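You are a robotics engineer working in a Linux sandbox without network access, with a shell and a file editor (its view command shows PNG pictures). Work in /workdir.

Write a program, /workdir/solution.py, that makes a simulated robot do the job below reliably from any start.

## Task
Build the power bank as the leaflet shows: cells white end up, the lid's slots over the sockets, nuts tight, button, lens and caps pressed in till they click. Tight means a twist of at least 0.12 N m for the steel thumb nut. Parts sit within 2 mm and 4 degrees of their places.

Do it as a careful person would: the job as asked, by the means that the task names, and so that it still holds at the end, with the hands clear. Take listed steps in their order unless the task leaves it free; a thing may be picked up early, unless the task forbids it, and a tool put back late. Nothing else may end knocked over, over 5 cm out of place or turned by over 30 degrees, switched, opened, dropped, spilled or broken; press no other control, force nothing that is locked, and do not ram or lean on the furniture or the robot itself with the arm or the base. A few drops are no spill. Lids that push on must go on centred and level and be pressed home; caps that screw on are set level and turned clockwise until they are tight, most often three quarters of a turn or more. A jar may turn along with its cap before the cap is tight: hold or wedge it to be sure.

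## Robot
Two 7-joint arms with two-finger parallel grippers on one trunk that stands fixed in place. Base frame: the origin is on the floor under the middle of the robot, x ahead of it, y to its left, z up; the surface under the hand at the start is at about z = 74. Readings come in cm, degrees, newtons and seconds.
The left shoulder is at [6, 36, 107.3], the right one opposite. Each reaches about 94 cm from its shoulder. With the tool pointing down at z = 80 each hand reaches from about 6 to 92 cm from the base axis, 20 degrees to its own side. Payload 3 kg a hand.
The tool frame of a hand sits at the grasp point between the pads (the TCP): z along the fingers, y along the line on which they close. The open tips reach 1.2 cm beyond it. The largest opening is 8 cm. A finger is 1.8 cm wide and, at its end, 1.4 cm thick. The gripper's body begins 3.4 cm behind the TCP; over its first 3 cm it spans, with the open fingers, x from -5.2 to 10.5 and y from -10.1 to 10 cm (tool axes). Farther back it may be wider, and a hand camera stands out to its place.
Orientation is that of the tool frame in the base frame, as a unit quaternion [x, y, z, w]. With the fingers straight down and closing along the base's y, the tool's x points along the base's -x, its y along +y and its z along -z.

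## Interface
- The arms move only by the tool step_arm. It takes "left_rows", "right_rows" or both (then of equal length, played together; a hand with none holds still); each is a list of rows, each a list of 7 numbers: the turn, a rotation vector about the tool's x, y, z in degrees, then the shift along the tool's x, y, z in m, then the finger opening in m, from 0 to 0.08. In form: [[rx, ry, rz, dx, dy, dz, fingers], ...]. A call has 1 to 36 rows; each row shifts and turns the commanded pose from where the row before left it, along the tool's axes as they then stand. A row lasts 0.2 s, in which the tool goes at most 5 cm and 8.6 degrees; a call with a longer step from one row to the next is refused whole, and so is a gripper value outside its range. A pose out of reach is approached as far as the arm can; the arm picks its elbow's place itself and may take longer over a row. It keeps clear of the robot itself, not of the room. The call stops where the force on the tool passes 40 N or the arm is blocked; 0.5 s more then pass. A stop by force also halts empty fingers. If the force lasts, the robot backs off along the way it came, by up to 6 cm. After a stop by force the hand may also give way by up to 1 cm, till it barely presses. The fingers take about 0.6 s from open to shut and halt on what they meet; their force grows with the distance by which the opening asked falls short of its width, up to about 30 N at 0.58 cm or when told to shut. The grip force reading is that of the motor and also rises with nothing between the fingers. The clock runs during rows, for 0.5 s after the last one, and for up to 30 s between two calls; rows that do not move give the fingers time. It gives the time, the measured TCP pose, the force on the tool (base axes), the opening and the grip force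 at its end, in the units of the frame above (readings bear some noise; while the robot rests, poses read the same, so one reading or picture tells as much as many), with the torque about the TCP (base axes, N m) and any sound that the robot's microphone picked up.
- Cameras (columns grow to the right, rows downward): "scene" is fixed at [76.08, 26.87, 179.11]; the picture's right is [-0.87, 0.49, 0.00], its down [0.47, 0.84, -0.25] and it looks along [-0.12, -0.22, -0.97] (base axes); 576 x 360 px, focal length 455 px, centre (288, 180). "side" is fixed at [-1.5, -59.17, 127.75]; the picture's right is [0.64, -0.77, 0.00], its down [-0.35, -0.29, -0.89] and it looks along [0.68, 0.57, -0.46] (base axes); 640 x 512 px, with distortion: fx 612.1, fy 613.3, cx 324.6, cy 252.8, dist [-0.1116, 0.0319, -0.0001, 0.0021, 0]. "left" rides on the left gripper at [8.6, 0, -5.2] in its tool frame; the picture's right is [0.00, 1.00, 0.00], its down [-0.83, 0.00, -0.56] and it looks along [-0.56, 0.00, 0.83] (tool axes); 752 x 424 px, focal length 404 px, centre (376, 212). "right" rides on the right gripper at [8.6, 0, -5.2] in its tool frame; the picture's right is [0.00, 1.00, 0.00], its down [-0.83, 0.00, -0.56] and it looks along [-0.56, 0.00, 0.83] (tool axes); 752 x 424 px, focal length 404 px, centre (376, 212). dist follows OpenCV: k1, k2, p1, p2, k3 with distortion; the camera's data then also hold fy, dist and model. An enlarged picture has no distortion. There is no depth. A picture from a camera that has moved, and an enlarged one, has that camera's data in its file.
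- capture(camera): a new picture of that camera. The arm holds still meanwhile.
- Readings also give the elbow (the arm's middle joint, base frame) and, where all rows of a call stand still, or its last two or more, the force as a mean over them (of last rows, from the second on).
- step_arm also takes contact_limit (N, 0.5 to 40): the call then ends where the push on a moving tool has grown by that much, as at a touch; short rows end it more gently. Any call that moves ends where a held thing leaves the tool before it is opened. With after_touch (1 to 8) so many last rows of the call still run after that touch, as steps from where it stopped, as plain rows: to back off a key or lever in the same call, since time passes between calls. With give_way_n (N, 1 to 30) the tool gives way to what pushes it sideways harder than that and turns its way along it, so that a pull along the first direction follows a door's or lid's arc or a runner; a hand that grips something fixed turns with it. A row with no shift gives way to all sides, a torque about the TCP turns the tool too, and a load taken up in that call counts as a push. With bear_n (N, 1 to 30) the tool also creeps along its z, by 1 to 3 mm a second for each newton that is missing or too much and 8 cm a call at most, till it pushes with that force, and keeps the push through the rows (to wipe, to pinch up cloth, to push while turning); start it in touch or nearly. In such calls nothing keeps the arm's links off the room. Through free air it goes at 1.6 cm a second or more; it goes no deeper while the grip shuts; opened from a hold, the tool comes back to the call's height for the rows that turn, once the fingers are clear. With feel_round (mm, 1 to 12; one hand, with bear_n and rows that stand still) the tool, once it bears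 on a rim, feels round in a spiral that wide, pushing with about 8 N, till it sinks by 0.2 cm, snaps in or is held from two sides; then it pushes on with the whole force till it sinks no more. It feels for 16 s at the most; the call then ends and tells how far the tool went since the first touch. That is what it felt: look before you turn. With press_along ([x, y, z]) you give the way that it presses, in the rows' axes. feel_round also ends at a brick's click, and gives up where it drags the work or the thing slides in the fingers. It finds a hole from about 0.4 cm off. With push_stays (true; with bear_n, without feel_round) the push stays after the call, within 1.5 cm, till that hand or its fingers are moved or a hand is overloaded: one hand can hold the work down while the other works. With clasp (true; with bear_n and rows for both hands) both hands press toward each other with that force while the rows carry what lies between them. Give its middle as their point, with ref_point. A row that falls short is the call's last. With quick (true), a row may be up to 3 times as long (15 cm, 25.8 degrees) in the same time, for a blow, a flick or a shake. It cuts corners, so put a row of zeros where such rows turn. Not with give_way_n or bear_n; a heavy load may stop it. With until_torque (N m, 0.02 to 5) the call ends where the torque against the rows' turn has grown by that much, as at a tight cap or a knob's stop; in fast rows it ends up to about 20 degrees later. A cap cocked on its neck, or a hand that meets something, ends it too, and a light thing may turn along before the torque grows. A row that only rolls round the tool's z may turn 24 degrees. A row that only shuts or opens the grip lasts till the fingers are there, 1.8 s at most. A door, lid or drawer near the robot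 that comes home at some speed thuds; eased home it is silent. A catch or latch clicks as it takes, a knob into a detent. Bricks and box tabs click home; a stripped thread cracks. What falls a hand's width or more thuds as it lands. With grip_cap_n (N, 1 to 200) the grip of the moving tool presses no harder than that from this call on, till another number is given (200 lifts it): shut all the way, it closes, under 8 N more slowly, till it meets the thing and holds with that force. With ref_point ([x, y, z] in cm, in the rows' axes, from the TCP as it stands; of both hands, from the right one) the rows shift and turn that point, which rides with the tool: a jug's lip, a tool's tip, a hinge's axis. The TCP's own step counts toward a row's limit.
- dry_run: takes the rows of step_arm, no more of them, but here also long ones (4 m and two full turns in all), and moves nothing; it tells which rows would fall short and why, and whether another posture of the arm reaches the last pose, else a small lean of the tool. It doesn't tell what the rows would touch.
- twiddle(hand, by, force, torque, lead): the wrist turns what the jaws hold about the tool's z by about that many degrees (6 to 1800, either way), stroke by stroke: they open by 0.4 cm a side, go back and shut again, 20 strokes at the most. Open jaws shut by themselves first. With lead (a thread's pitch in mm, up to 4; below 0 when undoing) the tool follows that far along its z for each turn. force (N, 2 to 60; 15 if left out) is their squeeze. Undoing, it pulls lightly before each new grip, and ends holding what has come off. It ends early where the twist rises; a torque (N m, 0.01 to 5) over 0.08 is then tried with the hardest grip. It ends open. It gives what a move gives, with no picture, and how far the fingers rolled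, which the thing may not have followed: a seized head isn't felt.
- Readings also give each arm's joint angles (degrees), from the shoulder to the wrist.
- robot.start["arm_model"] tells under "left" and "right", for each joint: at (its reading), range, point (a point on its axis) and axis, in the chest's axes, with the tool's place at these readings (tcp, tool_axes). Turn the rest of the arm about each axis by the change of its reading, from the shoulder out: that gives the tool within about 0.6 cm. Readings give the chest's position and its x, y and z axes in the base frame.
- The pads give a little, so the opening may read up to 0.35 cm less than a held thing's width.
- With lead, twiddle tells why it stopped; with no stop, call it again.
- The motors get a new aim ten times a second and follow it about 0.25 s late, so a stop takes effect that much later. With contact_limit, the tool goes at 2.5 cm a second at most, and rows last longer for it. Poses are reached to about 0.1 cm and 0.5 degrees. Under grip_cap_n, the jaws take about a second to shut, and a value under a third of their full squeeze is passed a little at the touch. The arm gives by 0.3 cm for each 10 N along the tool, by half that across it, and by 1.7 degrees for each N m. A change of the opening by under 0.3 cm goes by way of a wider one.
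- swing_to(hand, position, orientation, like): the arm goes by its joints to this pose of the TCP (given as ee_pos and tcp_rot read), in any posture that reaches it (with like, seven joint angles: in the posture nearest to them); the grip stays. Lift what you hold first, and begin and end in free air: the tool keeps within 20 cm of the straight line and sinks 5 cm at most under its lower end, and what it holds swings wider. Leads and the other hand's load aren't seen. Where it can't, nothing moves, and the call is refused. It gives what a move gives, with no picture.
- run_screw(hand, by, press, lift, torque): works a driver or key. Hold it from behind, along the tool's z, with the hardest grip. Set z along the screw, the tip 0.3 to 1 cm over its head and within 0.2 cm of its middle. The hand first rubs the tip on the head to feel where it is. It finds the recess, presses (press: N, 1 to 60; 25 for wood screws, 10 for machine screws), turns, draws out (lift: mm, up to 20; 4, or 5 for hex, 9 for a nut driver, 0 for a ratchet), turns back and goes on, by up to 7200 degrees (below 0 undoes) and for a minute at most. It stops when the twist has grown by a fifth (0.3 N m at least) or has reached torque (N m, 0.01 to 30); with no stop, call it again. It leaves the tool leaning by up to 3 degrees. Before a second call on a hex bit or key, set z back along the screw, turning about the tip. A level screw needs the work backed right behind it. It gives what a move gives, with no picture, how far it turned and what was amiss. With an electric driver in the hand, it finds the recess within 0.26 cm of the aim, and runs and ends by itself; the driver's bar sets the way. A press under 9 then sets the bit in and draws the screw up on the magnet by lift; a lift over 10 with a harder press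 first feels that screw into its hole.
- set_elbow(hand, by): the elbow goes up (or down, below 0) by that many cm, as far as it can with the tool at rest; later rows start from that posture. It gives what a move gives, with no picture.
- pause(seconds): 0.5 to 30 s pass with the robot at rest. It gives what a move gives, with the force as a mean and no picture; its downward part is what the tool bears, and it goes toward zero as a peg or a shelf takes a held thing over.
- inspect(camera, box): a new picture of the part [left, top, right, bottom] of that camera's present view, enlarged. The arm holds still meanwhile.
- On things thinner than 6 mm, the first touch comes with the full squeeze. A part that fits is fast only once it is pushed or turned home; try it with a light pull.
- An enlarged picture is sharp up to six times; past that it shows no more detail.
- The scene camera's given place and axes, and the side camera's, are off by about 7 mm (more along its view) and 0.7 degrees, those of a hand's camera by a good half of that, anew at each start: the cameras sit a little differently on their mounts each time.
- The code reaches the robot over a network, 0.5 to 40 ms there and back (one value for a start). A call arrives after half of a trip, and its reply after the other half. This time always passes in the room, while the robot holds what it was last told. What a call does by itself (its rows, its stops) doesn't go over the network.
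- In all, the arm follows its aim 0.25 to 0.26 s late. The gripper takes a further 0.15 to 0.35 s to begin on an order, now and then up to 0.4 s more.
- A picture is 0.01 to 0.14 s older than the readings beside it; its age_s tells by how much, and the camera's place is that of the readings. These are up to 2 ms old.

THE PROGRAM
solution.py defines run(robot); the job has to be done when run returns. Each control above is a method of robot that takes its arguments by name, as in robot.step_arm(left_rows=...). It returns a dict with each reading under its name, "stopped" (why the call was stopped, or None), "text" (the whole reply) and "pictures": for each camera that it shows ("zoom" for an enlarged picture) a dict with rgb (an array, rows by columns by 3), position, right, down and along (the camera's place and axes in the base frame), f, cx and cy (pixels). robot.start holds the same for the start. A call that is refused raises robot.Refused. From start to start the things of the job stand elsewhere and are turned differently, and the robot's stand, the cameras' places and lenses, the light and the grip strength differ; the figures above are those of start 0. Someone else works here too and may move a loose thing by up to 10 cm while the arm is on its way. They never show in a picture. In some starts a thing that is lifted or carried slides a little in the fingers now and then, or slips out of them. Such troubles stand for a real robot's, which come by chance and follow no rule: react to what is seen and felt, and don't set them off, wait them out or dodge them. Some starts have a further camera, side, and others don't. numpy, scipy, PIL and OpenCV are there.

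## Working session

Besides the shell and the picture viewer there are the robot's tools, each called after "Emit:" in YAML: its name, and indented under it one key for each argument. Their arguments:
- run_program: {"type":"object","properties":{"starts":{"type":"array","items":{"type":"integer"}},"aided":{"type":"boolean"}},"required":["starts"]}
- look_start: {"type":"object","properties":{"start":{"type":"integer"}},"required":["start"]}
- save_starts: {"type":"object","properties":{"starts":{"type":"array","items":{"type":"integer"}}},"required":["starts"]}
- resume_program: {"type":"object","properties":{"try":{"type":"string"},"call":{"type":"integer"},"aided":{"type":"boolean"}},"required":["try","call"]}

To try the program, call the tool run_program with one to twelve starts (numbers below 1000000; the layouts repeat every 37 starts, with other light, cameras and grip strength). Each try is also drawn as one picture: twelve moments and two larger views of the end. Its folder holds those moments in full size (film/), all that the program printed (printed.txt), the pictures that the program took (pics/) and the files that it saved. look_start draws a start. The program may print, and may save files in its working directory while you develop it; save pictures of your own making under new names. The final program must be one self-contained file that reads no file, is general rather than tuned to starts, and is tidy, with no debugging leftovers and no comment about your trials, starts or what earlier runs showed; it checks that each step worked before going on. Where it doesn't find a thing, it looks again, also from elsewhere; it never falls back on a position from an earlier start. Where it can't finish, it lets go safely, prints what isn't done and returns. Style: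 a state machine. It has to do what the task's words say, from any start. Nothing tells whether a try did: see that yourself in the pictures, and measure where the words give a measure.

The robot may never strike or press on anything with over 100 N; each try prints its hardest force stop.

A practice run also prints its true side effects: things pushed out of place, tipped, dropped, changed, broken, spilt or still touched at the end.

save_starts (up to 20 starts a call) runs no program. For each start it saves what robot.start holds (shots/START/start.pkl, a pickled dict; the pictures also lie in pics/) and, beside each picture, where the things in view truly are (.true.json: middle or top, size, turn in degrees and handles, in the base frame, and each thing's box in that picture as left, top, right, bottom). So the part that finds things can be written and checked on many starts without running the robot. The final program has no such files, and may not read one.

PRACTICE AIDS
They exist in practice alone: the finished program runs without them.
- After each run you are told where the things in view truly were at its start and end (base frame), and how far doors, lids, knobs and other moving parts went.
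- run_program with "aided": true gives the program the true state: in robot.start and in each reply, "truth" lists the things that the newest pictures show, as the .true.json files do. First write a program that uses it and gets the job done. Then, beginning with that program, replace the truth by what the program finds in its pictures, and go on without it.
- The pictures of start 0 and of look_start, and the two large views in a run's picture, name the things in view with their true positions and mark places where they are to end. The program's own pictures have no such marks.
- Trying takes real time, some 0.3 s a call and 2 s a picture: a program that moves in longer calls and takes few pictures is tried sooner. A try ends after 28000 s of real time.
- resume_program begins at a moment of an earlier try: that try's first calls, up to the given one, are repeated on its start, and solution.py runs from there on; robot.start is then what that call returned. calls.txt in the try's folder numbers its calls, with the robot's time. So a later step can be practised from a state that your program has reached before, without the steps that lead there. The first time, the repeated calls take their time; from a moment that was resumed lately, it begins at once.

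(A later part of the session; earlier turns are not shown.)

```bash
cd /workdir; cat src/f_kinds.py src/g_finding.py
```

```text
# ----------------------------------------------------------------------------------------------
# The kinds of part: how each looks, how it can lie and how it can be held
# ----------------------------------------------------------------------------------------------

UPRIGHT, INVERTED, ON_SIDE, KEELED, ON_END = np.eye(4), turn(EX, 180), turn(EX, 90), turn(EX, 56), turn(EY, 90)
SLIGHT_TILTS = (0, 7, -7, 15, -15)
TILTS = (*SLIGHT_TILTS, 28, -28, 40, -40)
STEEP_TILTS = (56, -56, 72, -72, 90, -90)


@dataclass(eq=False)
class Hold:
    grip: np.ndarray        # the tool's pose in the part's frame
    width: float
    cost: float
    seats: bool             # whether the part may be put in its place from this hold


def holds(tips, width, tilt=0, spin=0, cost=0.0, seats=False):
    """The fingertips' middle at a point, closing along y (before the spin), tilted from straight down.

    There are two such holds, with the camera on either side.
    """
    grip = turn(EZ, spin) @ shift(*tips) @ turn(EY, -tilt) @ DOWN @ shift(0, 0, -FINGER_TIP)
    return [Hold(grip @ turn(EZ, roll), width, cost, seats) for roll in (0, 180)]


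def from_above(lowest, width, tilts=(0,), along=0.0, cost=0.0, seats=(0,), spin=0):
    """Holds in which the fingers reach down to a height. Tilted pads are set so that their lower corner grips."""
    found = []
    for tilt in tilts:
        angle = abs(tilt)
        corner = FINGER_HALF_WIDTH * math.cos(math.radians(angle))
        forward = min(0.015 * angle, corner) if angle <= 45 else corner + 0.45 * (angle - 45) / 45
        found += holds((along + math.copysign(forward, tilt), 0, lowest + FINGER_HALF_WIDTH * math.sin(math.radians(angle))),
                       width, tilt, spin, cost + min(angle, 45) / 25 + abs(along) / 4, tilt in seats)
    return found


def from_below(highest, width, tilts=(0,), along=0.0, cost=0.0, spin=0):
    return [Hold(INVERTED @ hold.grip, width, hold.cost, False)
            for hold in from_above(-highest, width, tilts, along, cost, spin=spin)]


def by_the_neck(length, width, cost=0.0, spin=0):
    """Holds on the narrow lower end of a nut or a plug."""
    return [hold for tilts, along in ((TILTS + STEEP_TILTS, 0), ((0,), 0.35), ((0,), -0.35))
            for hold in from_below(length - 0.06, width, tilts, along, cost + abs(along) / 2, spin)]


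def by_the_head(lowest, width, seats=TILTS, cost=0.0, spin=0):
    return [hold for tilts, along in ((TILTS + STEEP_TILTS, 0), ((0,), 0.35), ((0,), -0.35))
            for hold in from_above(lowest, width, tilts, along, cost + abs(along), seats, spin)]


@dataclass(eq=False)
class Kind:
    name: str
    shape: Shape
    count: int
    colour: tuple           # Lab
    colour_spread: tuple
    symmetry: int           # the least turn about its z after which it is the same
    rests: list             # the ways in which it can lie
    parks: list             # those in which it stays when it is put down
    holds: list

    @property
    def middle(self):
        return self.shape.ball[0]

    @cached_property
    def size(self):
        return float(np.ptp(self.shape.skin, axis=0).max())

    @property
    def small(self):
        return self.size < 2

    @cached_property
    def turns(self):
        return [turn(EZ, angle) for angle in range(0, 360, self.symmetry)]

    @cached_property
    def odd_rests(self):
        """The ways in which it may lie when it leans on something."""
        if self.small:
            axes = [EX] if self.symmetry == ROUND else [EX, EY]
            return [turn(axis, angle) for axis in axes for angle in (18, 38, 72, 108, 125, 143, 162)]
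        return [turn(EY if abs(rest[2, 2]) > 0.99 else EX, pitch) @ rest for rest in self.rests for pitch in (10, 18)] + [ON_SIDE]

    def yaws(self, rest, step):
        """The headings in which it looks different when it lies that way."""
        period = self.symmetry if abs(rest[2, 2]) > 0.999 else 360
        return np.linspace(0, period, max(1, round(period / step)) if period > ROUND else 1, endpoint=False)

    def resting(self, rest, x, y, level, yaw=0.0):
        """The pose in which it lies that way on a level, with its middle over x and y."""
        pose = rest @ shift(*-self.middle)
        return flat(x, y, level - apply(pose, self.shape.skin)[:, 2].min(), yaw) @ pose

    def likeness(self, colours):
        return np.exp(-0.5 * (((colours - np.float32(self.colour)) / np.float32(self.colour_spread)) ** 2).sum(-1))


ROUND = 15
BOTH_WAYS, ALL_WAYS = [UPRIGHT, INVERTED], [UPRIGHT, INVERTED, ON_SIDE, KEELED]
CELL = Kind("cell", cell_shape(), 8, (50, -30, 18), (25, 10, 10), ROUND, [UPRIGHT, ON_SIDE], [UPRIGHT],
            from_above(4.8, 1.82, (*TILTS, 50, -50), seats=SLIGHT_TILTS) + from_above(5.35, 1.82, cost=0.8)
            + [hold for z in (1.0, 2.2, 3.2, 4.6) for slant in (0, 15, -15, 30, -30)
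               for hold in holds((0.78 - FINGER_HALF_WIDTH * math.sin(math.radians(abs(slant))), 0, z), 1.82, 90 + slant,
                                 cost=1.0 + abs(z - 3) / 5)])
CHARGER = Kind("charging board", charger_shape(), 1, (31, 10, -29), (18, 7, 10), 360, [UPRIGHT], [],
               from_above(5.28, 0.15))
BAR = Kind("contact bar", bar_shape(), 2, (41, 42, 23), (18, 10, 9), 180, BOTH_WAYS, BOTH_WAYS,
           [hold for along in (0, 1.2, -1.2, 2.3, -2.3, 3.2, -3.2) for tilts in [(0, 14, -14, 28, -28)]
            for hold in from_above(0.15, 2.2, tilts, along) + from_below(0.72, 2.2, tilts, along)
            + from_above(0.35, 2.2, along=along, cost=0.3)])
SOCKET_BOARD = Kind("socket board", socket_board_shape(), 1, (36, -24, 11), (12, 7, 7), 360, BOTH_WAYS, [],
                    from_above(-0.6, 5.0) + from_above(0.3, 3.0, (0, 15, -15), cost=1.5, spin=90)
                    + [hold for along in (2.3, -2.3) for hold in from_below(0.6, 5.0, (0, 15, -15), along)])
SLEEVE = Kind("sleeve", sleeve_shape(), 1, (30, 0, -19), (18, 6, 8), 180, [UPRIGHT, ON_SIDE], [UPRIGHT],
              from_above(5.6, 5.97, TILTS, seats=SLIGHT_TILTS)
              + [hold for wall, spin in ((2.9, 0), (4.7, 90)) for tilt in TILTS
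                 for hold in holds((0, wall, 6.2), 0.2, tilt, spin, 1.5 + abs(tilt) / 25)])
LID = Kind("lid", lid_shape(), 1, (58, 0, -4), (12, 4, 4), 360, BOTH_WAYS, BOTH_WAYS,
           from_above(-0.4, 6.0) + [hold for along in (0, 2.2, -2.2) for hold in
                                    from_above(0.12, 6.0, (0, 15, -15), along, 0.6) + from_below(0.58, 6.0, along=along)])
NUT = Kind("nut", nut_shape(), 2, (72, 0, 0), (30, 5, 5), ROUND, ALL_WAYS, BOTH_WAYS,
           from_above(0.2, 1.8, TILTS) + from_above(0.55, 1.8, cost=0.3) + by_the_head(0.55, 1.8, (), 0.5)
           + by_the_neck(0.416, 1.2))
BUTTON = Kind("button", plug_shape(0.346, 0.647, 1.35, 0.6), 1, (45, 33, 42), (20, 10, 12), ROUND, ALL_WAYS, [INVERTED],
              by_the_head(0.69, 1.3) + by_the_neck(0.59, 0.69))
LENS = Kind("lens", plug_shape(0.498, 0.8, 1.5, 0.57), 1, (75, -1, 7), (22, 5, 5), ROUND, ALL_WAYS, BOTH_WAYS,
            by_the_head(0.69, 1.6) + by_the_neck(0.59, 1.0))
CAP = Kind("cap", cap_shape(), 2, (16, 0, 0), (12, 7, 7), 180, [*ALL_WAYS, ON_END], BOTH_WAYS,
           by_the_head(0.72, 0.97) + by_the_head(0.72, 1.58, cost=0.6, spin=90)
           + by_the_neck(0.637, 0.46) + by_the_neck(0.637, 1.22, 0.3, 90))
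KINDS = [CELL, CHARGER, BAR, SOCKET_BOARD, SLEEVE, LID, NUT, BUTTON, LENS, CAP]
PLUGS = [BUTTON, LENS, CAP]


@dataclass(eq=False)
class Part:
    kind: Kind
    pose: np.ndarray
    score: float = 0.0          # the share of its edges that were seen
    evidence: float = 0.0       # how many more of them than chance would give
    sure: bool = False          # whether it is known well enough to be gripped
    leeway: float = 0.0         # how much farther than usual it may be from that pose
    doomed: bool = None         # whether the finished bank would leave no room to grip it, once that is worked out

    @property
    def body(self):
        return self.kind.shape, self.pose

    @property
    def middle(self):
        return apply(self.pose, self.kind.middle)

    @property
    def skin(self):
        return apply(self.pose, self.kind.shape.skin)

    def hidden(self, eye, things):
        """The share of it that these things hide from an eye."""
        points = self.skin[::1 + len(self.kind.shape.skin) // 40]
        return 1 - in_sight(points + 0.25 * EZ, eye, things, 0.2).mean()


# ----------------------------------------------------------------------------------------------
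# Finding things in pictures
# ----------------------------------------------------------------------------------------------

BASE, TRAY, RACK, LEAFLET = base_shape(), tray_shape(), rack_shape(), leaflet_shape()
LEAST_MERIT = 0.2
STANDING = [1, 1, 0.02, 0.05, 0.05, 5]       # the spread of a pose that is free only on its level


def showing(views, shape, pose, screens=(), most=6):
    """The views that show most of a shape."""
    points = apply(pose, shape.points[::3])
    shares = [view.shows(points, screens=screens).mean() for view in views]
    return [views[k] for k in np.argsort(shares)[::-1][:most] if shares[k] > max(0.05, 0.3 * max(shares))]


def find_furniture(wide_views, views, shape, yaws, screens=(), last_seen=None):
    """The pose of a large thing that stands on the table, or None."""
    def fitted(guess):
        near = showing(views, shape, guess)
        pose = fit_pose(near, shape, guess, STANDING, 0.6, screens) if near else guess
        return (support(near, shape, pose, screens, 0.1) if near else 0.0), pose

    found = [(0.35, None)] + ([] if last_seen is None else [fitted(last_seen)])
    if found[-1][0] < 0.55:
        found += map(fitted, sweep(wide_views, shape, [flat(68, -5, TABLE, yaw) for yaw in yaws], (35, 52), 0.5, 5))
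    return max(found, key=lambda pair: pair[0])[1]


def top_of(things, points):
    """The height of the highest of the things over each point, or the table's."""
    tops = np.full(len(points), TABLE)
    for shape, pose in things:
        for normals, offsets in shape.solids:
            normals = normals @ pose[:3, :3].T
            room = offsets + normals @ pose[:3, 3] - points[:, :2] @ normals[:, :2].T
            heights = room / np.where(np.abs(normals[:, 2]) < 1e-6, 1e-6, normals[:, 2])
            up = normals[:, 2] > -1e-6
            top = heights[:, up].min(1)
            tops = np.where(top >= heights[:, ~up].max(1), np.maximum(tops, top), tops)
    return tops


def colour_match(views, part, screens=()):
    """How far the pictures have the part's colour at its place, and not all round it."""
    kind, points = part.kind, part.skin[::1 + len(part.kind.shape.skin) // 150]
    inside, around = [np.zeros(1)], [np.zeros(1)]
    for view in views:
        if (shown := view.shows(points, screens=screens)).any():
            middle, pixels = view.project(part.middle), view.project(points)
            inside.append(kind.likeness(view.colours(middle + 0.8 * (pixels[shown] - middle))[0]))
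            rim = cv2.convexHull(np.float32(pixels))[:, 0] - middle
            rim *= 1 + 0.7 * view.scale(part.middle) / np.linalg.norm(rim, axis=1, keepdims=True)
            around.append(kind.likeness(view.colours(middle + rim)[0]))
    spill = np.concatenate(around).mean() * (kind.likeness(TABLE_LAB) < 0.1)
    inside = np.sort(np.concatenate(inside))
    return max(float(inside[len(inside) // 2:].mean() - 1.5 * spill), 0.0)


def fit_part(views, kind, guess, reach_cm, screens, lean=0.0):
    """Fits a part that is free on its level, and may lean by about so many degrees."""
    pose = fit_pose(views, kind.shape, guess, [0.5, 0.5, 0.02 + 0.04 * lean, 0.1 + lean, 0.1 + lean, 10], reach_cm,
                    screens, about=shift(*apply(guess, kind.middle)))
    hits = edge_hits(views, kind.shape, pose, screens, 0.04)
    return Part(kind, pose, hits.sum() / max(len(hits), 20), float((hits - 0.45).sum()))


def fit_near(views, kind, point, radius, levels, screens, step, thorough, hunch=None):
    """The way in which a part of this kind lies near a point, as far as the views bear it out."""
    def fits(rests, levels, step, lean, count):
        turn_step = float(np.clip(math.degrees(4 * step / kind.size), 7.5, 20 - lean))
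        for rest in rests:
            poses = [kind.resting(rest, *point[:2], level, yaw) for level in levels for yaw in kind.yaws(rest, turn_step)]
            for guess in sweep(views, kind.shape, poses, radius, step, count):
                yield fit_part(views, kind, guess, (1.3 + 0.15 * lean) * step, screens, lean)

    best = max(fits(kind.rests, levels, step, 0, 2), key=lambda part: part.evidence)
    if thorough and best.score < 0.8:
        askew = max([*(fit_part(views, kind, pose, 2 * step, screens, 6) for pose in (best.pose, hunch) if pose is not None),
                     *fits(kind.rests, levels[:1], max(step, 0.1), 4, 7 if kind.small else 2),
                     *fits(kind.odd_rests, levels[:1], max(step, 0.1), 6, 2)], key=lambda part: part.evidence)
        if askew.evidence > best.evidence and askew.score > best.score + 0.08:
            return askew
    return best


def seeds(view, taken, kind, ground):
    """Points where a picture has something unexplained of this kind's colour, as (worth, point)."""
    scale = view.f / (view.eye[2] - TABLE)
    likeness = kind.likeness(view.colours()) * ~taken[::2, ::2]
    if kind.small:
        edges = cv2.magnitude(*cv2.split(view.edge_field(1))[:2]) * ~taken
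        for shape, pose in ground:
            for pixel in np.round(view.project(apply(pose, shape.points))).astype(int).tolist():
                cv2.circle(edges, pixel, round(0.62 * shape.spacing * scale), 0, -1)
        likeness = likeness * cv2.GaussianBlur(cv2.pyrDown(edges), (0, 0), 0.12 * scale)
    likeness = cv2.GaussianBlur(np.float32(likeness), (0, 0), min(0.3 * kind.size, 0.6) * scale / 2)
    rows, columns = np.nonzero((likeness == cv2.dilate(likeness, np.ones((7, 7)))) & (likeness > 0.02))
    for pixel, worth in zip(2.0 * np.c_[columns, rows], likeness[rows, columns]):
        point = view.on_level(pixel, TABLE + kind.middle[2])
        if within_reach(point):
            yield worth, view.on_level(pixel, top_of(ground, point[None])[0] + kind.middle[2])


def within_reach(point):
    return math.hypot(point[0] - 6, abs(point[1]) - 36) < 92 and abs(point[1]) < 68 and point[0] > 34


def crowded(part, others):
    """Whether a part's middle lies in or right beside one of the others."""
    return any(other.kind.shape.holds_any(apply(inverse(other.pose), part.middle[None]), 0.5) for other in others)


def lookalikes(kind):
    return (NUT, LENS) if kind in (NUT, LENS) else (kind,)


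class Bench:
    """What stands and lies on the table."""

    def __init__(self, base):
        self.base = base
        self.furniture = {}         # the pose of each large thing's shape
        self.built = []
        self.loose = []
        self.doubtful = []          # likenesses of parts that were passed over for better ones
        self.strangers = []         # what the hands have met since the last survey, as (shape, pose)

    def ground(self):
        """What parts may lie on."""
        return [(shape, pose) for shape, pose in self.furniture.items() if shape is not LEAFLET]

    def fixed(self):
        return [(BASE, self.base), *self.furniture.items(), *(part.body for part in self.built)]

    def things(self, but=None):
        return self.fixed() + self.strangers + [part.body for part in self.loose if part is not but]

    def missing(self, kind):
        return kind.count - sum(part.kind is kind for part in self.built + self.loose)

    def levels(self, point, radius):
        """The heights of what a part near this point may be lying on."""
        around = point + radius * np.array([[0, 0, 0], *(turn(EZ, angle)[:3, 0] for angle in range(0, 360, 30))])
        return np.unique(top_of([thing for thing in self.fixed() if thing[0] is not LEAFLET], around).round(2))[:2]

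    def homes(self):
        """The places that tray and rack hold ready, as (kind, pose)."""
        tray, rack = self.furniture.get(TRAY), self.furniture.get(RACK)
        homes = [] if rack is None else [(CELL, rack @ shift(x, y, 0.4)) for x, y in RACK_HOLES]
        if tray is not None:
            homes += [(CHARGER, tray @ shift(-7.5, 8.5, 0.4) @ turn(EX, lean)) for lean in (-3.3, 3.3)]
            homes += [(SOCKET_BOARD, tray @ shift(-7.5, 0, 2.16)), (LID, tray @ shift(6.5, 7, 2.16))]
        return homes

    def adopt(self, candidates):
        """Takes the best candidates that are still wanted and not in the place of another part."""
        for part in sorted(candidates, key=lambda part: (not part.sure, -part.score)):
            if part.score > LEAST_MERIT and self.missing(part.kind) > 0 and not crowded(part, self.loose + self.built):
                part.sure |= not part.kind.small and part.kind is not BAR and part.pose[2, 2] > 0.995 and part.score > 0.45
                self.loose.append(part)
            elif part.score > LEAST_MERIT:
                part.sure = False
                self.doubtful.append(part)

    def suspect(self):
        """The thing to have a close look at next, if there is one."""
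        known = self.built + [part for part in self.loose if part.sure]
        unsure = [part for part in self.loose if not part.sure]
        spare = [part for part in self.doubtful if any(map(self.missing, lookalikes(part.kind))) and not crowded(part, known)]
        return max(unsure or spare, key=lambda part: part.score, default=None)

    def replace(self, suspect, part):
        """Takes note of what a close look has shown in a suspect's place: a part, or None."""
        def others(parts):
            return [other for other in parts if other.kind not in lookalikes(suspect.kind)
                    or distance(other.middle, suspect.middle) > 0.8]

        parts, self.loose, self.doubtful = others(self.loose), [], others(self.doubtful)
        self.adopt(parts + ([part] if part else []))

    def rated(self, views, part):
        part.score *= math.sqrt(colour_match(views, part, self.things()))
        return part

    def confirmed(self, views, part):
        """The part as these views show it near the pose it is thought to have."""
        near = showing(views, part.kind.shape, part.pose, self.fixed(), 4)
        if not near:
            return Part(part.kind, part.pose)
        seen = fit_part(near, part.kind, part.pose, 0.25, self.fixed())
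        seen = seen if part.kind is CHARGER else self.rated(near, seen)
        if part.sure and distance(seen.middle, part.middle) < 0.15:
            seen.pose, seen.sure = part.pose, True
        return seen

    def take_stock(self, wide_views, views):
        """Finds all that is on the table in the pictures of a survey."""
        furniture, known = self.furniture, [part for part in self.loose if part.sure]
        self.furniture, self.loose, self.doubtful, self.strangers = {}, [], [], []
        for shape, yaws in ((LEAFLET, np.arange(-125, -54, 2.5)), (TRAY, np.arange(-135, -44, 2.5)),
                            (RACK, np.arange(-180, 0, 6))):
            if (pose := find_furniture(wide_views, views, shape, yaws, self.fixed(), furniture.get(shape))) is not None:
                self.furniture[shape] = pose
        for view in wide_views + views:
            view.balance(self.fixed())
        for expected in (known, [Part(kind, pose) for kind, pose in self.homes()]):
            seen = [self.confirmed(views, part) for part in expected if self.missing(part.kind)]
            self.adopt(part for part in seen if part.score > 1.75 * LEAST_MERIT)
        for group in ([SLEEVE, SOCKET_BOARD, CHARGER, LID], [CELL, BAR], [NUT, BUTTON, LENS, CAP]):
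            self.adopt(self.candidates(views, wide_views if SLEEVE in group else views, list(filter(self.missing, group))))

    def candidates(self, views, seed_views, kinds):
        """Fits parts of these kinds wherever the seed views have their colour."""
        solid = [thing for thing in self.things() if thing[0] not in (TRAY, RACK)]
        peaks = {kind: [] for kind in kinds}
        for view in seed_views if kinds else []:
            taken = view.cover(solid, 0.15) | ~view.open
            for kind in kinds:
                peaks[kind] += seeds(view, taken, kind, self.ground())
        for kind in kinds:
            tried = []
            for _, point in sorted(peaks[kind], key=lambda peak: -peak[0]):
                if len(tried) < self.missing(kind) + 5 and all(distance(point[:2], other) > min(0.6 * kind.size, 3) for other in tried):
                    tried.append(point[:2])
                    upright = kind.resting(UPRIGHT, *point[:2], point[2] - kind.middle[2])
                    levels = self.levels(point, 0.45 * kind.size + 0.2)
                    if near := showing(views, kind.shape, upright, self.fixed(), 4):
                        yield self.rated(near, fit_near(near, kind, point, 0.45 * kind.size + 0.2, levels, self.things(),
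                                                        0.1 if kind.small else 0.25, len(levels) > 1 and kind is BAR))
```

```bash
cd /workdir; cat dev/lg; cat dev/xl.py; cat dev/dbg.py; ls runs | tail -20
```

```text
#!/bin/bash
# lg run from to : compact log
awk -v a=$2 -v b=${3:-99999} '{if(match($0,/#[0-9]+/)){n=substr($0,RSTART+1,RLENGTH-1)+0}} n>=a&&n<=b' /workdir/runs/$1/log.txt | sed -E "s/\{.contact_limit.: ([0-9.]+)\}/cl\1/; s/; the commanded pose is now the measured one//; s/ +/ /g; s/\[ /[/g; s/array//; s/stopped in row/@row/; s/ \((left|right) hand\)//" | cut -c1-${W:-210}
# ---- development helpers (not part of the solution) ----
import pickle,time
np.set_printoptions(precision=3,suppress=True,linewidth=170)
def keep(name,obj):
    def slim(o):
        if isinstance(o,View):
            return dict(view=1,png=cv2.imencode('.png',o.rgb)[1].tobytes(),f=o.f,cx=o.centre[0]+.5,cy=o.centre[1]+.5,tool=o.tool,mount=inverse(o.tool)@o.pose,width=getattr(o,'width',None))
        if isinstance(o,dict): return {k:slim(v) for k,v in o.items()}
        if isinstance(o,(list,tuple)): return [slim(v) for v in o]
        return o
    pickle.dump(slim(obj),open(name+'.pkl','wb'))
_pic=Hand.picture
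def _picture(self,box=None):
    v=_pic(self,box); v.width=self.width; return v
Hand.picture=_picture
def said(rig):
    skip=('left_','right_','chest','time_s','truth','left joints','right joints')
    return ' | '.join(l for l in rig.reply['text'].split('\n') if l and not l.startswith(skip))
def rig0(robot):
    if 'left' not in robot.start.get('pictures',{}):
        fake=dict(f=403.7,cx=376,cy=212,rgb=np.zeros((424,752,3)))
        robot.start['pictures']=dict(left=fake,right=fake)
    rig=Rig(robot); N=rig.left.mount
    rig.right.mount=N@twist([-0.319,-0.071,0.2,0.181,0.167,-0.225]); rig.left.mount=N@twist([-0.211,-0.194,-0.187,-0.015,-0.189,0.022])
    return rig
BASE0=flat(69.003,5.005,74.0,-90.02)
def lift(p,dz): return shift(0,0,dz)@p
def at_z(p,z): return placed(p,np.r_[p[:2,3],z])
def travel(h,goal,z=96,**k):
    z=max(z,goal[2,3]); return h.move(at_z(h.aim,max(z,h.aim[2,3])),at_z(goal,z),goal,**k)
def err(h,goal=None): 
    g=h.aim if goal is None else goal; return np.r_[h.pose[:3,3]-g[:3,3],untwist(h.pose@inverse(g))[3:]]
def log(h,tag,goal=None): print(tag,'z',round(h.pose[2,3]-TABLE,2),'err',err(h,goal).round(2),'F',h.force.round(1),'w',h.width,'gf',h.rig.reply[h.name+'_gripper_force'],'t',h.rig.reply['time_s'],said(h.rig))
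def grip(yaw,tip): return pointing((0,0,tip+FINGER_TIP),-EZ,yaw)
OUT={}
def xpick(h,shape,P,g,wide,tag,spread=[.3,.3,.05,1,1,3],cap=15,rnd=False):
    travel(h,lift(P@g,5),opening=wide,rest=2)
    v=h.zoom(apply(P,shape.skin),.6); Q=fit_pose([v],shape,P,spread,.3); print(tag,'found',untwist(inverse(P)@Q),support([v],shape,Q)); OUT[tag+'_pre']=v
    P=placed(P,Q[:3,3]) if rnd else Q
    goal=P@g
    h.move(lift(goal,.8),pace=2); s=h.move(goal,pace=.4,contact_limit=5); log(h,'at')
    h.move(opening=0,rest=1,grip_cap_n=cap); log(h,'shut')
    g=inverse(P)@h.pose; g[1,3]=0 if abs(g[1,1])>.9 else g[1,3]
    h.move(lift(h.aim,2),pace=1); 
    return g
def xinhand(h,shape,g,tag,spread=[.2,.1,.1,2,2,2]):
    P=h.pose@inverse(g); v=h.zoom(apply(P,shape.skin),.4); OUT[tag+'_in']=v
    Q=fit_pose([v],shape,P,spread,.2); print(tag,'in hand',untwist(inverse(P)@Q),support([v],shape,Q)); OUT[tag+'_inpose']=Q
    return inverse(Q)@h.pose
def xput(h,shape,S,g,tag,entry,release,wide,limit=4,spread=[.2,.1,.1,2,2,2]):
    travel(h,lift(S@g,entry+1.5),rest=2,pace=3,z=max(96,(S@g)[2,3]+entry+2))
    g=xinhand(h,shape,g,tag,spread); goal=S@g
    h.move(lift(goal,entry+.5),pace=1); h.move(lift(goal,entry+.2),pace=.2); log(h,'near')
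    s=h.move(lift(goal,release),pace=0.15 if entry-release<2 else .3,contact_limit=limit); log(h,'down',goal)
    if wide is not None:
        h.move(opening=wide,rest=3); h.move(lift(h.aim,4),pace=1.5,rest=2); xcheck(h,shape,S,tag)
    return g
def xcheck(h,shape,S,tag):
    v=h.zoom(apply(S,shape.skin),.6); OUT[tag+'_seat']=v
    Q=fit_pose([v],shape,S,[.15,.15,.3,1,1,1],.3); print(tag,'seated',untwist(inverse(S)@Q),support([v],shape,Q))
def park(h): travel(h,pointing((42,38*h.side,108)),z=102)
_said=said
def said(rig): return _said(rig).replace('the force on the tool changed by as much as was asked; the commanded pose now lies on the row\'s line, as far along as the tool got','TOUCH')
def truthof(rig,name,near):
    t=[t for t in rig.reply.get('truth',[]) if name in t['name']] if isinstance(rig.reply.get('truth'),list) else [t for t in rig.reply['truth']['things'] if name in t['name']]
    return min(t,key=lambda t:distance(t['centre'][:2],near[:2]))
def xget(h,name,shape,P,g,wide,tag,**k):
    for attempt in range(4):
        travel(h,lift(P@g,5),opening=wide,rest=2)
        try:
            t=truthof(h.rig,name,P[:3,3])
            if distance(t['centre'][:2],P[:2,3])>.25: print('moved',t); P=flat(*t['centre'][:2],P[2,3],yaw_of(P)+wrap(t['yaw']-yaw_of(P),180))
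        except Exception as e: print('no truth',e)
        G=xpick(h,shape,P,g,wide,tag,**k); w=h.width
        s=h.move(lift(h.aim,3),pace=2,rest=3); log(h,'lifted')
        if h.width>.5*w and w>.05: return G
    raise RuntimeError('lost')
# ---- debug wrapper ----
import io,resource,traceback,os
class Spy:
    def __init__(s,robot,n=0): s.robot=robot; s.start=robot.start; s.Refused=robot.Refused; s.n=n; s.t=robot.start.get('time_s',0)
    def __getattr__(s,name):
        def f(**k):
            s.n+=1
            try: r=getattr(s.robot,name)(**k)
            except s.Refused as e: note(f'   #{s.n} {name} REFUSED {e}'); raise
            s.t=r.get('time_s',s.t)
            if 'truth' in r and r['truth']: s.truth=r['truth']
            if name in('capture','inspect'): return r
            txt=' | '.join(l for l in r['text'].split('\n') if l and not l.startswith(('left_','right_','chest','time_s','truth','left joints','right joints')))
            txt=txt.replace("the force on the tool changed by as much as was asked; the commanded pose now lies on the row's line, as far along as the tool got",'TOUCH')
            if name=='dry_run':
                if 'every row is in reach' not in txt: note(f'   #{s.n} dry {txt[:260]}')
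                return r
            hs=[h for h in('left','right') if h+'_rows' in k or k.get('hand')==h]; o={a:b for a,b in k.items() if not a.endswith('_rows') and a!='hand'}
            d=[]
            for h in hs:
                H=getattr(JOB.rig,h); p=np.array(r[h+'_ee_pos'])
                d.append(f"{h[0].upper()}{len(k.get(h+'_rows',[]))} {p[0]:.2f},{p[1]:.2f},{p[2]-74:.2f} err{(p-H.aim[:3,3]).round(2)} F{np.round(r.get(h+'_mean force',r[h+'_ft_force']),1)} w{r[h+'_width']} q{','.join(str(round(a)) for a in r[h+'_joint angles'])}")
            note(f"   #{s.n} {s.t:.0f}s {name[:4]} {' '.join(d)} {o or ''} {txt[:300]}")
            return r
        return f
def note(*a):
    with open('log.txt','a') as f: print(*a,file=f)
def globs():
    g={f'k{i}':k for i,k in enumerate(KINDS)}; g.update({f's{i}':k.shape for i,k in enumerate(KINDS)}); g.update({f'step{i}':s for i,s in enumerate(STEPS)})
    g.update(BASE=BASE,TRAY=TRAY,RACK=RACK,LEAFLET=LEAFLET); return g
def snap(J,state):
    ids={id(v):k for k,v in globs().items()}; ids.update({id(J.rig):'rig',id(J.rig.left):'left',id(J.rig.right):'right'})
    class P(pickle.Pickler):
        def persistent_id(s,o):
            if isinstance(o,type) and o.__name__ in globals() and globals()[o.__name__] is o and o.__module__==Job.__module__: return 'class:'+o.__name__
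            return ids.get(id(o))
        def reducer_override(s,o):
            if type(o).__module__==Job.__module__ and not isinstance(o,type):
                return (object.__new__,(type(o),),o.__dict__)
            return NotImplemented
    b=io.BytesIO(); d={k:v for k,v in J.__dict__.items() if k not in('rig','pictures','trouble') and not callable(v)}
    P(b).dump(dict(job=d,hands={h.name:{k:v for k,v in h.__dict__.items() if k!='rig'} for h in J.rig.hands}))
    with open('states.pkl','ab') as f: pickle.dump((J.rig.robot.n,state,b.getvalue()),f)
def unsnap(J,blob):
    g=globs(); g.update(rig=J.rig,left=J.rig.left,right=J.rig.right)
    class U(pickle.Unpickler):
        def persistent_load(s,k): return globals()[k[6:]] if k.startswith('class:') else g[k]
    d=U(io.BytesIO(blob)).load(); J.__dict__.update(d['job'])
    for h in J.rig.hands: h.__dict__.update(d['hands'][h.name])
def stream(path):
    with open(path,'rb') as f:
        while True:
            try: yield pickle.load(f)
            except EOFError: return
def shot(tag,views,kind,before,after,score):
    vs=[dict(view=1,png=cv2.imencode('.jpg',v.rgb,[1,96,cv2.IMWRITE_JPEG_SAMPLING_FACTOR,cv2.IMWRITE_JPEG_SAMPLING_FACTOR_444])[1].tobytes(),f=v.f,cx=v.centre[0]+.5,cy=v.centre[1]+.5,tool=v.tool,mount=inverse(v.tool)@v.pose,width=getattr(v,'width',8)) for v in views]
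    with open('looks.pkl','ab') as f: pickle.dump(dict(n=JOB.rig.robot.n,tag=tag,views=vs,kind=kind.name,before=before,after=after,score=score),f)
    note(f"  look#{JOB.rig.robot.n} {tag} {kind.name} score {score:.2f} moved",None if after is None else np.r_[after[:3,3]-before[:3,3],untwist(after@inverse(before))[3:]].round(2))
RECENT=[]
_pic2=Hand.picture
def _picture2(self,box=None):
    v=_pic2(self,box); RECENT.append(v); del RECENT[:-4]; return v
Hand.picture=_picture2
def pmode(p):
    u=p.pose[2,:3]; k=np.abs(u).argmax(); return ('+-'[int(u[k]<0)]+'xyz'[k])+('' if abs(u[k])>.997 else f'~{math.degrees(math.acos(abs(u[k]))):.0f}')
def mdesc(m): return f"{m.name}{m.hand.name[0].upper()}t{angle_between(m.tool[:3,2],-EZ):.0f}y{tool_yaw(m.tool):.0f}o{m.opening:.2f}^{m.rise:.2f}c{m.cost:.1f}"
_route=next_route
def next_route(*a,**k):
    r=_route(*a,**k); note('  route',r and (r[0].part.kind.name,pmode(r[0].part),r[0].part.middle.round(2)),r and ' > '.join(map(mdesc,r))); return r
def run(robot):
    global JOB
    n=0
    if RESUME:
        n,sname,blob=[x for x in stream(f'/workdir/{RESUME[0]}/states.pkl') if x[0]==RESUME[1]][RESUME[2] if len(RESUME)>2 else -1]
        fake=dict(f=403.7,cx=376,cy=212,rgb=np.zeros((424,752,3))); robot.start['pictures']=dict(left=fake,right=fake)
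    J=JOB=Job(Spy(robot,n)); events=[]
    if RESUME:
        unsnap(J,blob)
        for h in J.rig.hands: h.read(robot.start)
    if not RESUME and (keepsteps:=PART.get(int(os.getcwd().split('start')[-1]) if 'start' in os.getcwd() else 0,PART.get(None))):
        J.steps=[STEPS[k] for k in keepsteps]; ts0=J.take_stock
    instrument(J)
    def wrapstate(name):
        f=getattr(J,name)
        def g():
            kn=J.step.kind.name if J.steps else ''
            note(f"== #{J.rig.robot.n} {J.rig.robot.t:.0f}s cpu{time.process_time():.0f} {name} {kn}({STEPS.index(J.step) if J.steps else 20})")
            if name in SNAPS: snap(J,name)
            try: return f()
            except Setback as e:
                note('!! SETBACK',e); events.append(f'#{J.rig.robot.n} {str(e)[:75]}')
                if SKIP and 'no way' in str(e) and J.step.kind.small and not J.held: J.steps.pop(0); return J.choose
                raise
            except J.rig.robot.Refused as e: events.append(f'#{J.rig.robot.n} refused {e}'); raise
        g.__name__=name; setattr(J,name,g)
    for name in STATES:
        if hasattr(J,name): wrapstate(name)
    if RESUME: J.survey,first=getattr(J,sname),J.survey; old=J.survey; J.survey=lambda:(setattr(J,'survey',first),old)[1]
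    try: J.run()
    except Exception: print(traceback.format_exc()[-900:])
    print(f'{J.rig.robot.t:.0f}s calls {J.rig.robot.n} cpu {time.process_time():.0f} MB {resource.getrusage(0).ru_maxrss//1000}',*events[:8],sep='; ')
STATES='survey calibrate take_stock choose examine plan pick measure hand_over put_down drag carry enter tighten press check find_lid recover let_go give_up finish report'.split()
SNAPS={'choose','plan','press','tighten','check','recover','finish','enter','measure'}
def instrument(J):
    ts,hs,mh,fih,hov,inp=J.take_stock,J.has_slid,J.measure_hold,J.fits_in_hand,J.hover,J.in_place; F=[]
    def take_stock():
        J.surveys=getattr(J,'surveys',0)+1; keep('out' if J.surveys==1 else f'out{J.rig.robot.n}',dict(truth=J.rig.robot.start.get('truth'),survey=[dict(hand=h.name,full=w,tiles=t) for h,w,t in J.pictures],cal={h.name:dict(mount=h.mount,base=J.datum) for h in J.rig.hands}))
        s=ts(); B=J.bench; note('  stock',' '.join(f'{p.kind.name[:4]}{pmode(p)}@{p.middle[0]:.1f},{p.middle[1]:.1f}:{p.score:.2f}' for p in B.loose),'missing',[k.name for k in KINDS if B.missing(k)]); return s
    J.take_stock=take_stock
    def fits(*h):
        F.clear()
        for f in fih(*h): F.append(f); yield f
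    J.fits_in_hand=fits
    def has_slid():
        held=J.held; r=hs(); b=max(F,key=lambda f:f[0]); shot('hand',RECENT[-1:],held.kind,held.part.pose,b[1],b[0]); note(f'  as thought {F[0][0]:.2f}','SLID' if r else ''); return r
    J.has_slid=has_slid
    def measure_hold(helper):
        held=J.held; before=held.part.pose; r=mh(helper); b=max(F,key=lambda f:f[0]); shot('two',RECENT[-2:],held.kind,before,b[1],b[0]); pads=held.hand.pose@shift(0,0,.6)
        note(f'  as thought {F[0][0]:.2f}',r,'in tool',untwist(inverse(pads)@held.part.pose@inverse(before)@pads).round(2)); return r
    J.measure_hold=measure_hold
    global fit_part
    _fp=fit_part
    def hover():
        global fit_part
        def fp(views,kind,guess,*a,**k):
            r=_fp(views,kind,guess,*a,**k); shot('hover',views,kind,guess,r.pose,r.score); return r
        fit_part=fp
        try: return hov()
        finally: fit_part=_fp
    J.hover=hover
    def in_place(views,target,*a,**k):
        r=inp(views,target,*a,**k); shot('place',views,target.kind,target.pose,r and r.pose,r.score if r else 0); return r
    J.in_place=in_place
    _rep=Bench.replace
    def replace(B,suspect,part):
        shot('examine',RECENT[-2:],part.kind if part else suspect.kind,suspect.pose,part and part.pose,part.score if part else 0); return _rep(B,suspect,part)
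    Bench.replace=replace
RESUME=None; SKIP=False; PART={}
037_start201
037_start203
037_start204
037_start222
037_start226
037_start227
038_start204
038_start206
038_start208
038_start209
038_start222
038_start226
038_start227
039_start246
039_start247
039_start248
039_start249
039_start250
039_start251
039_start252
```

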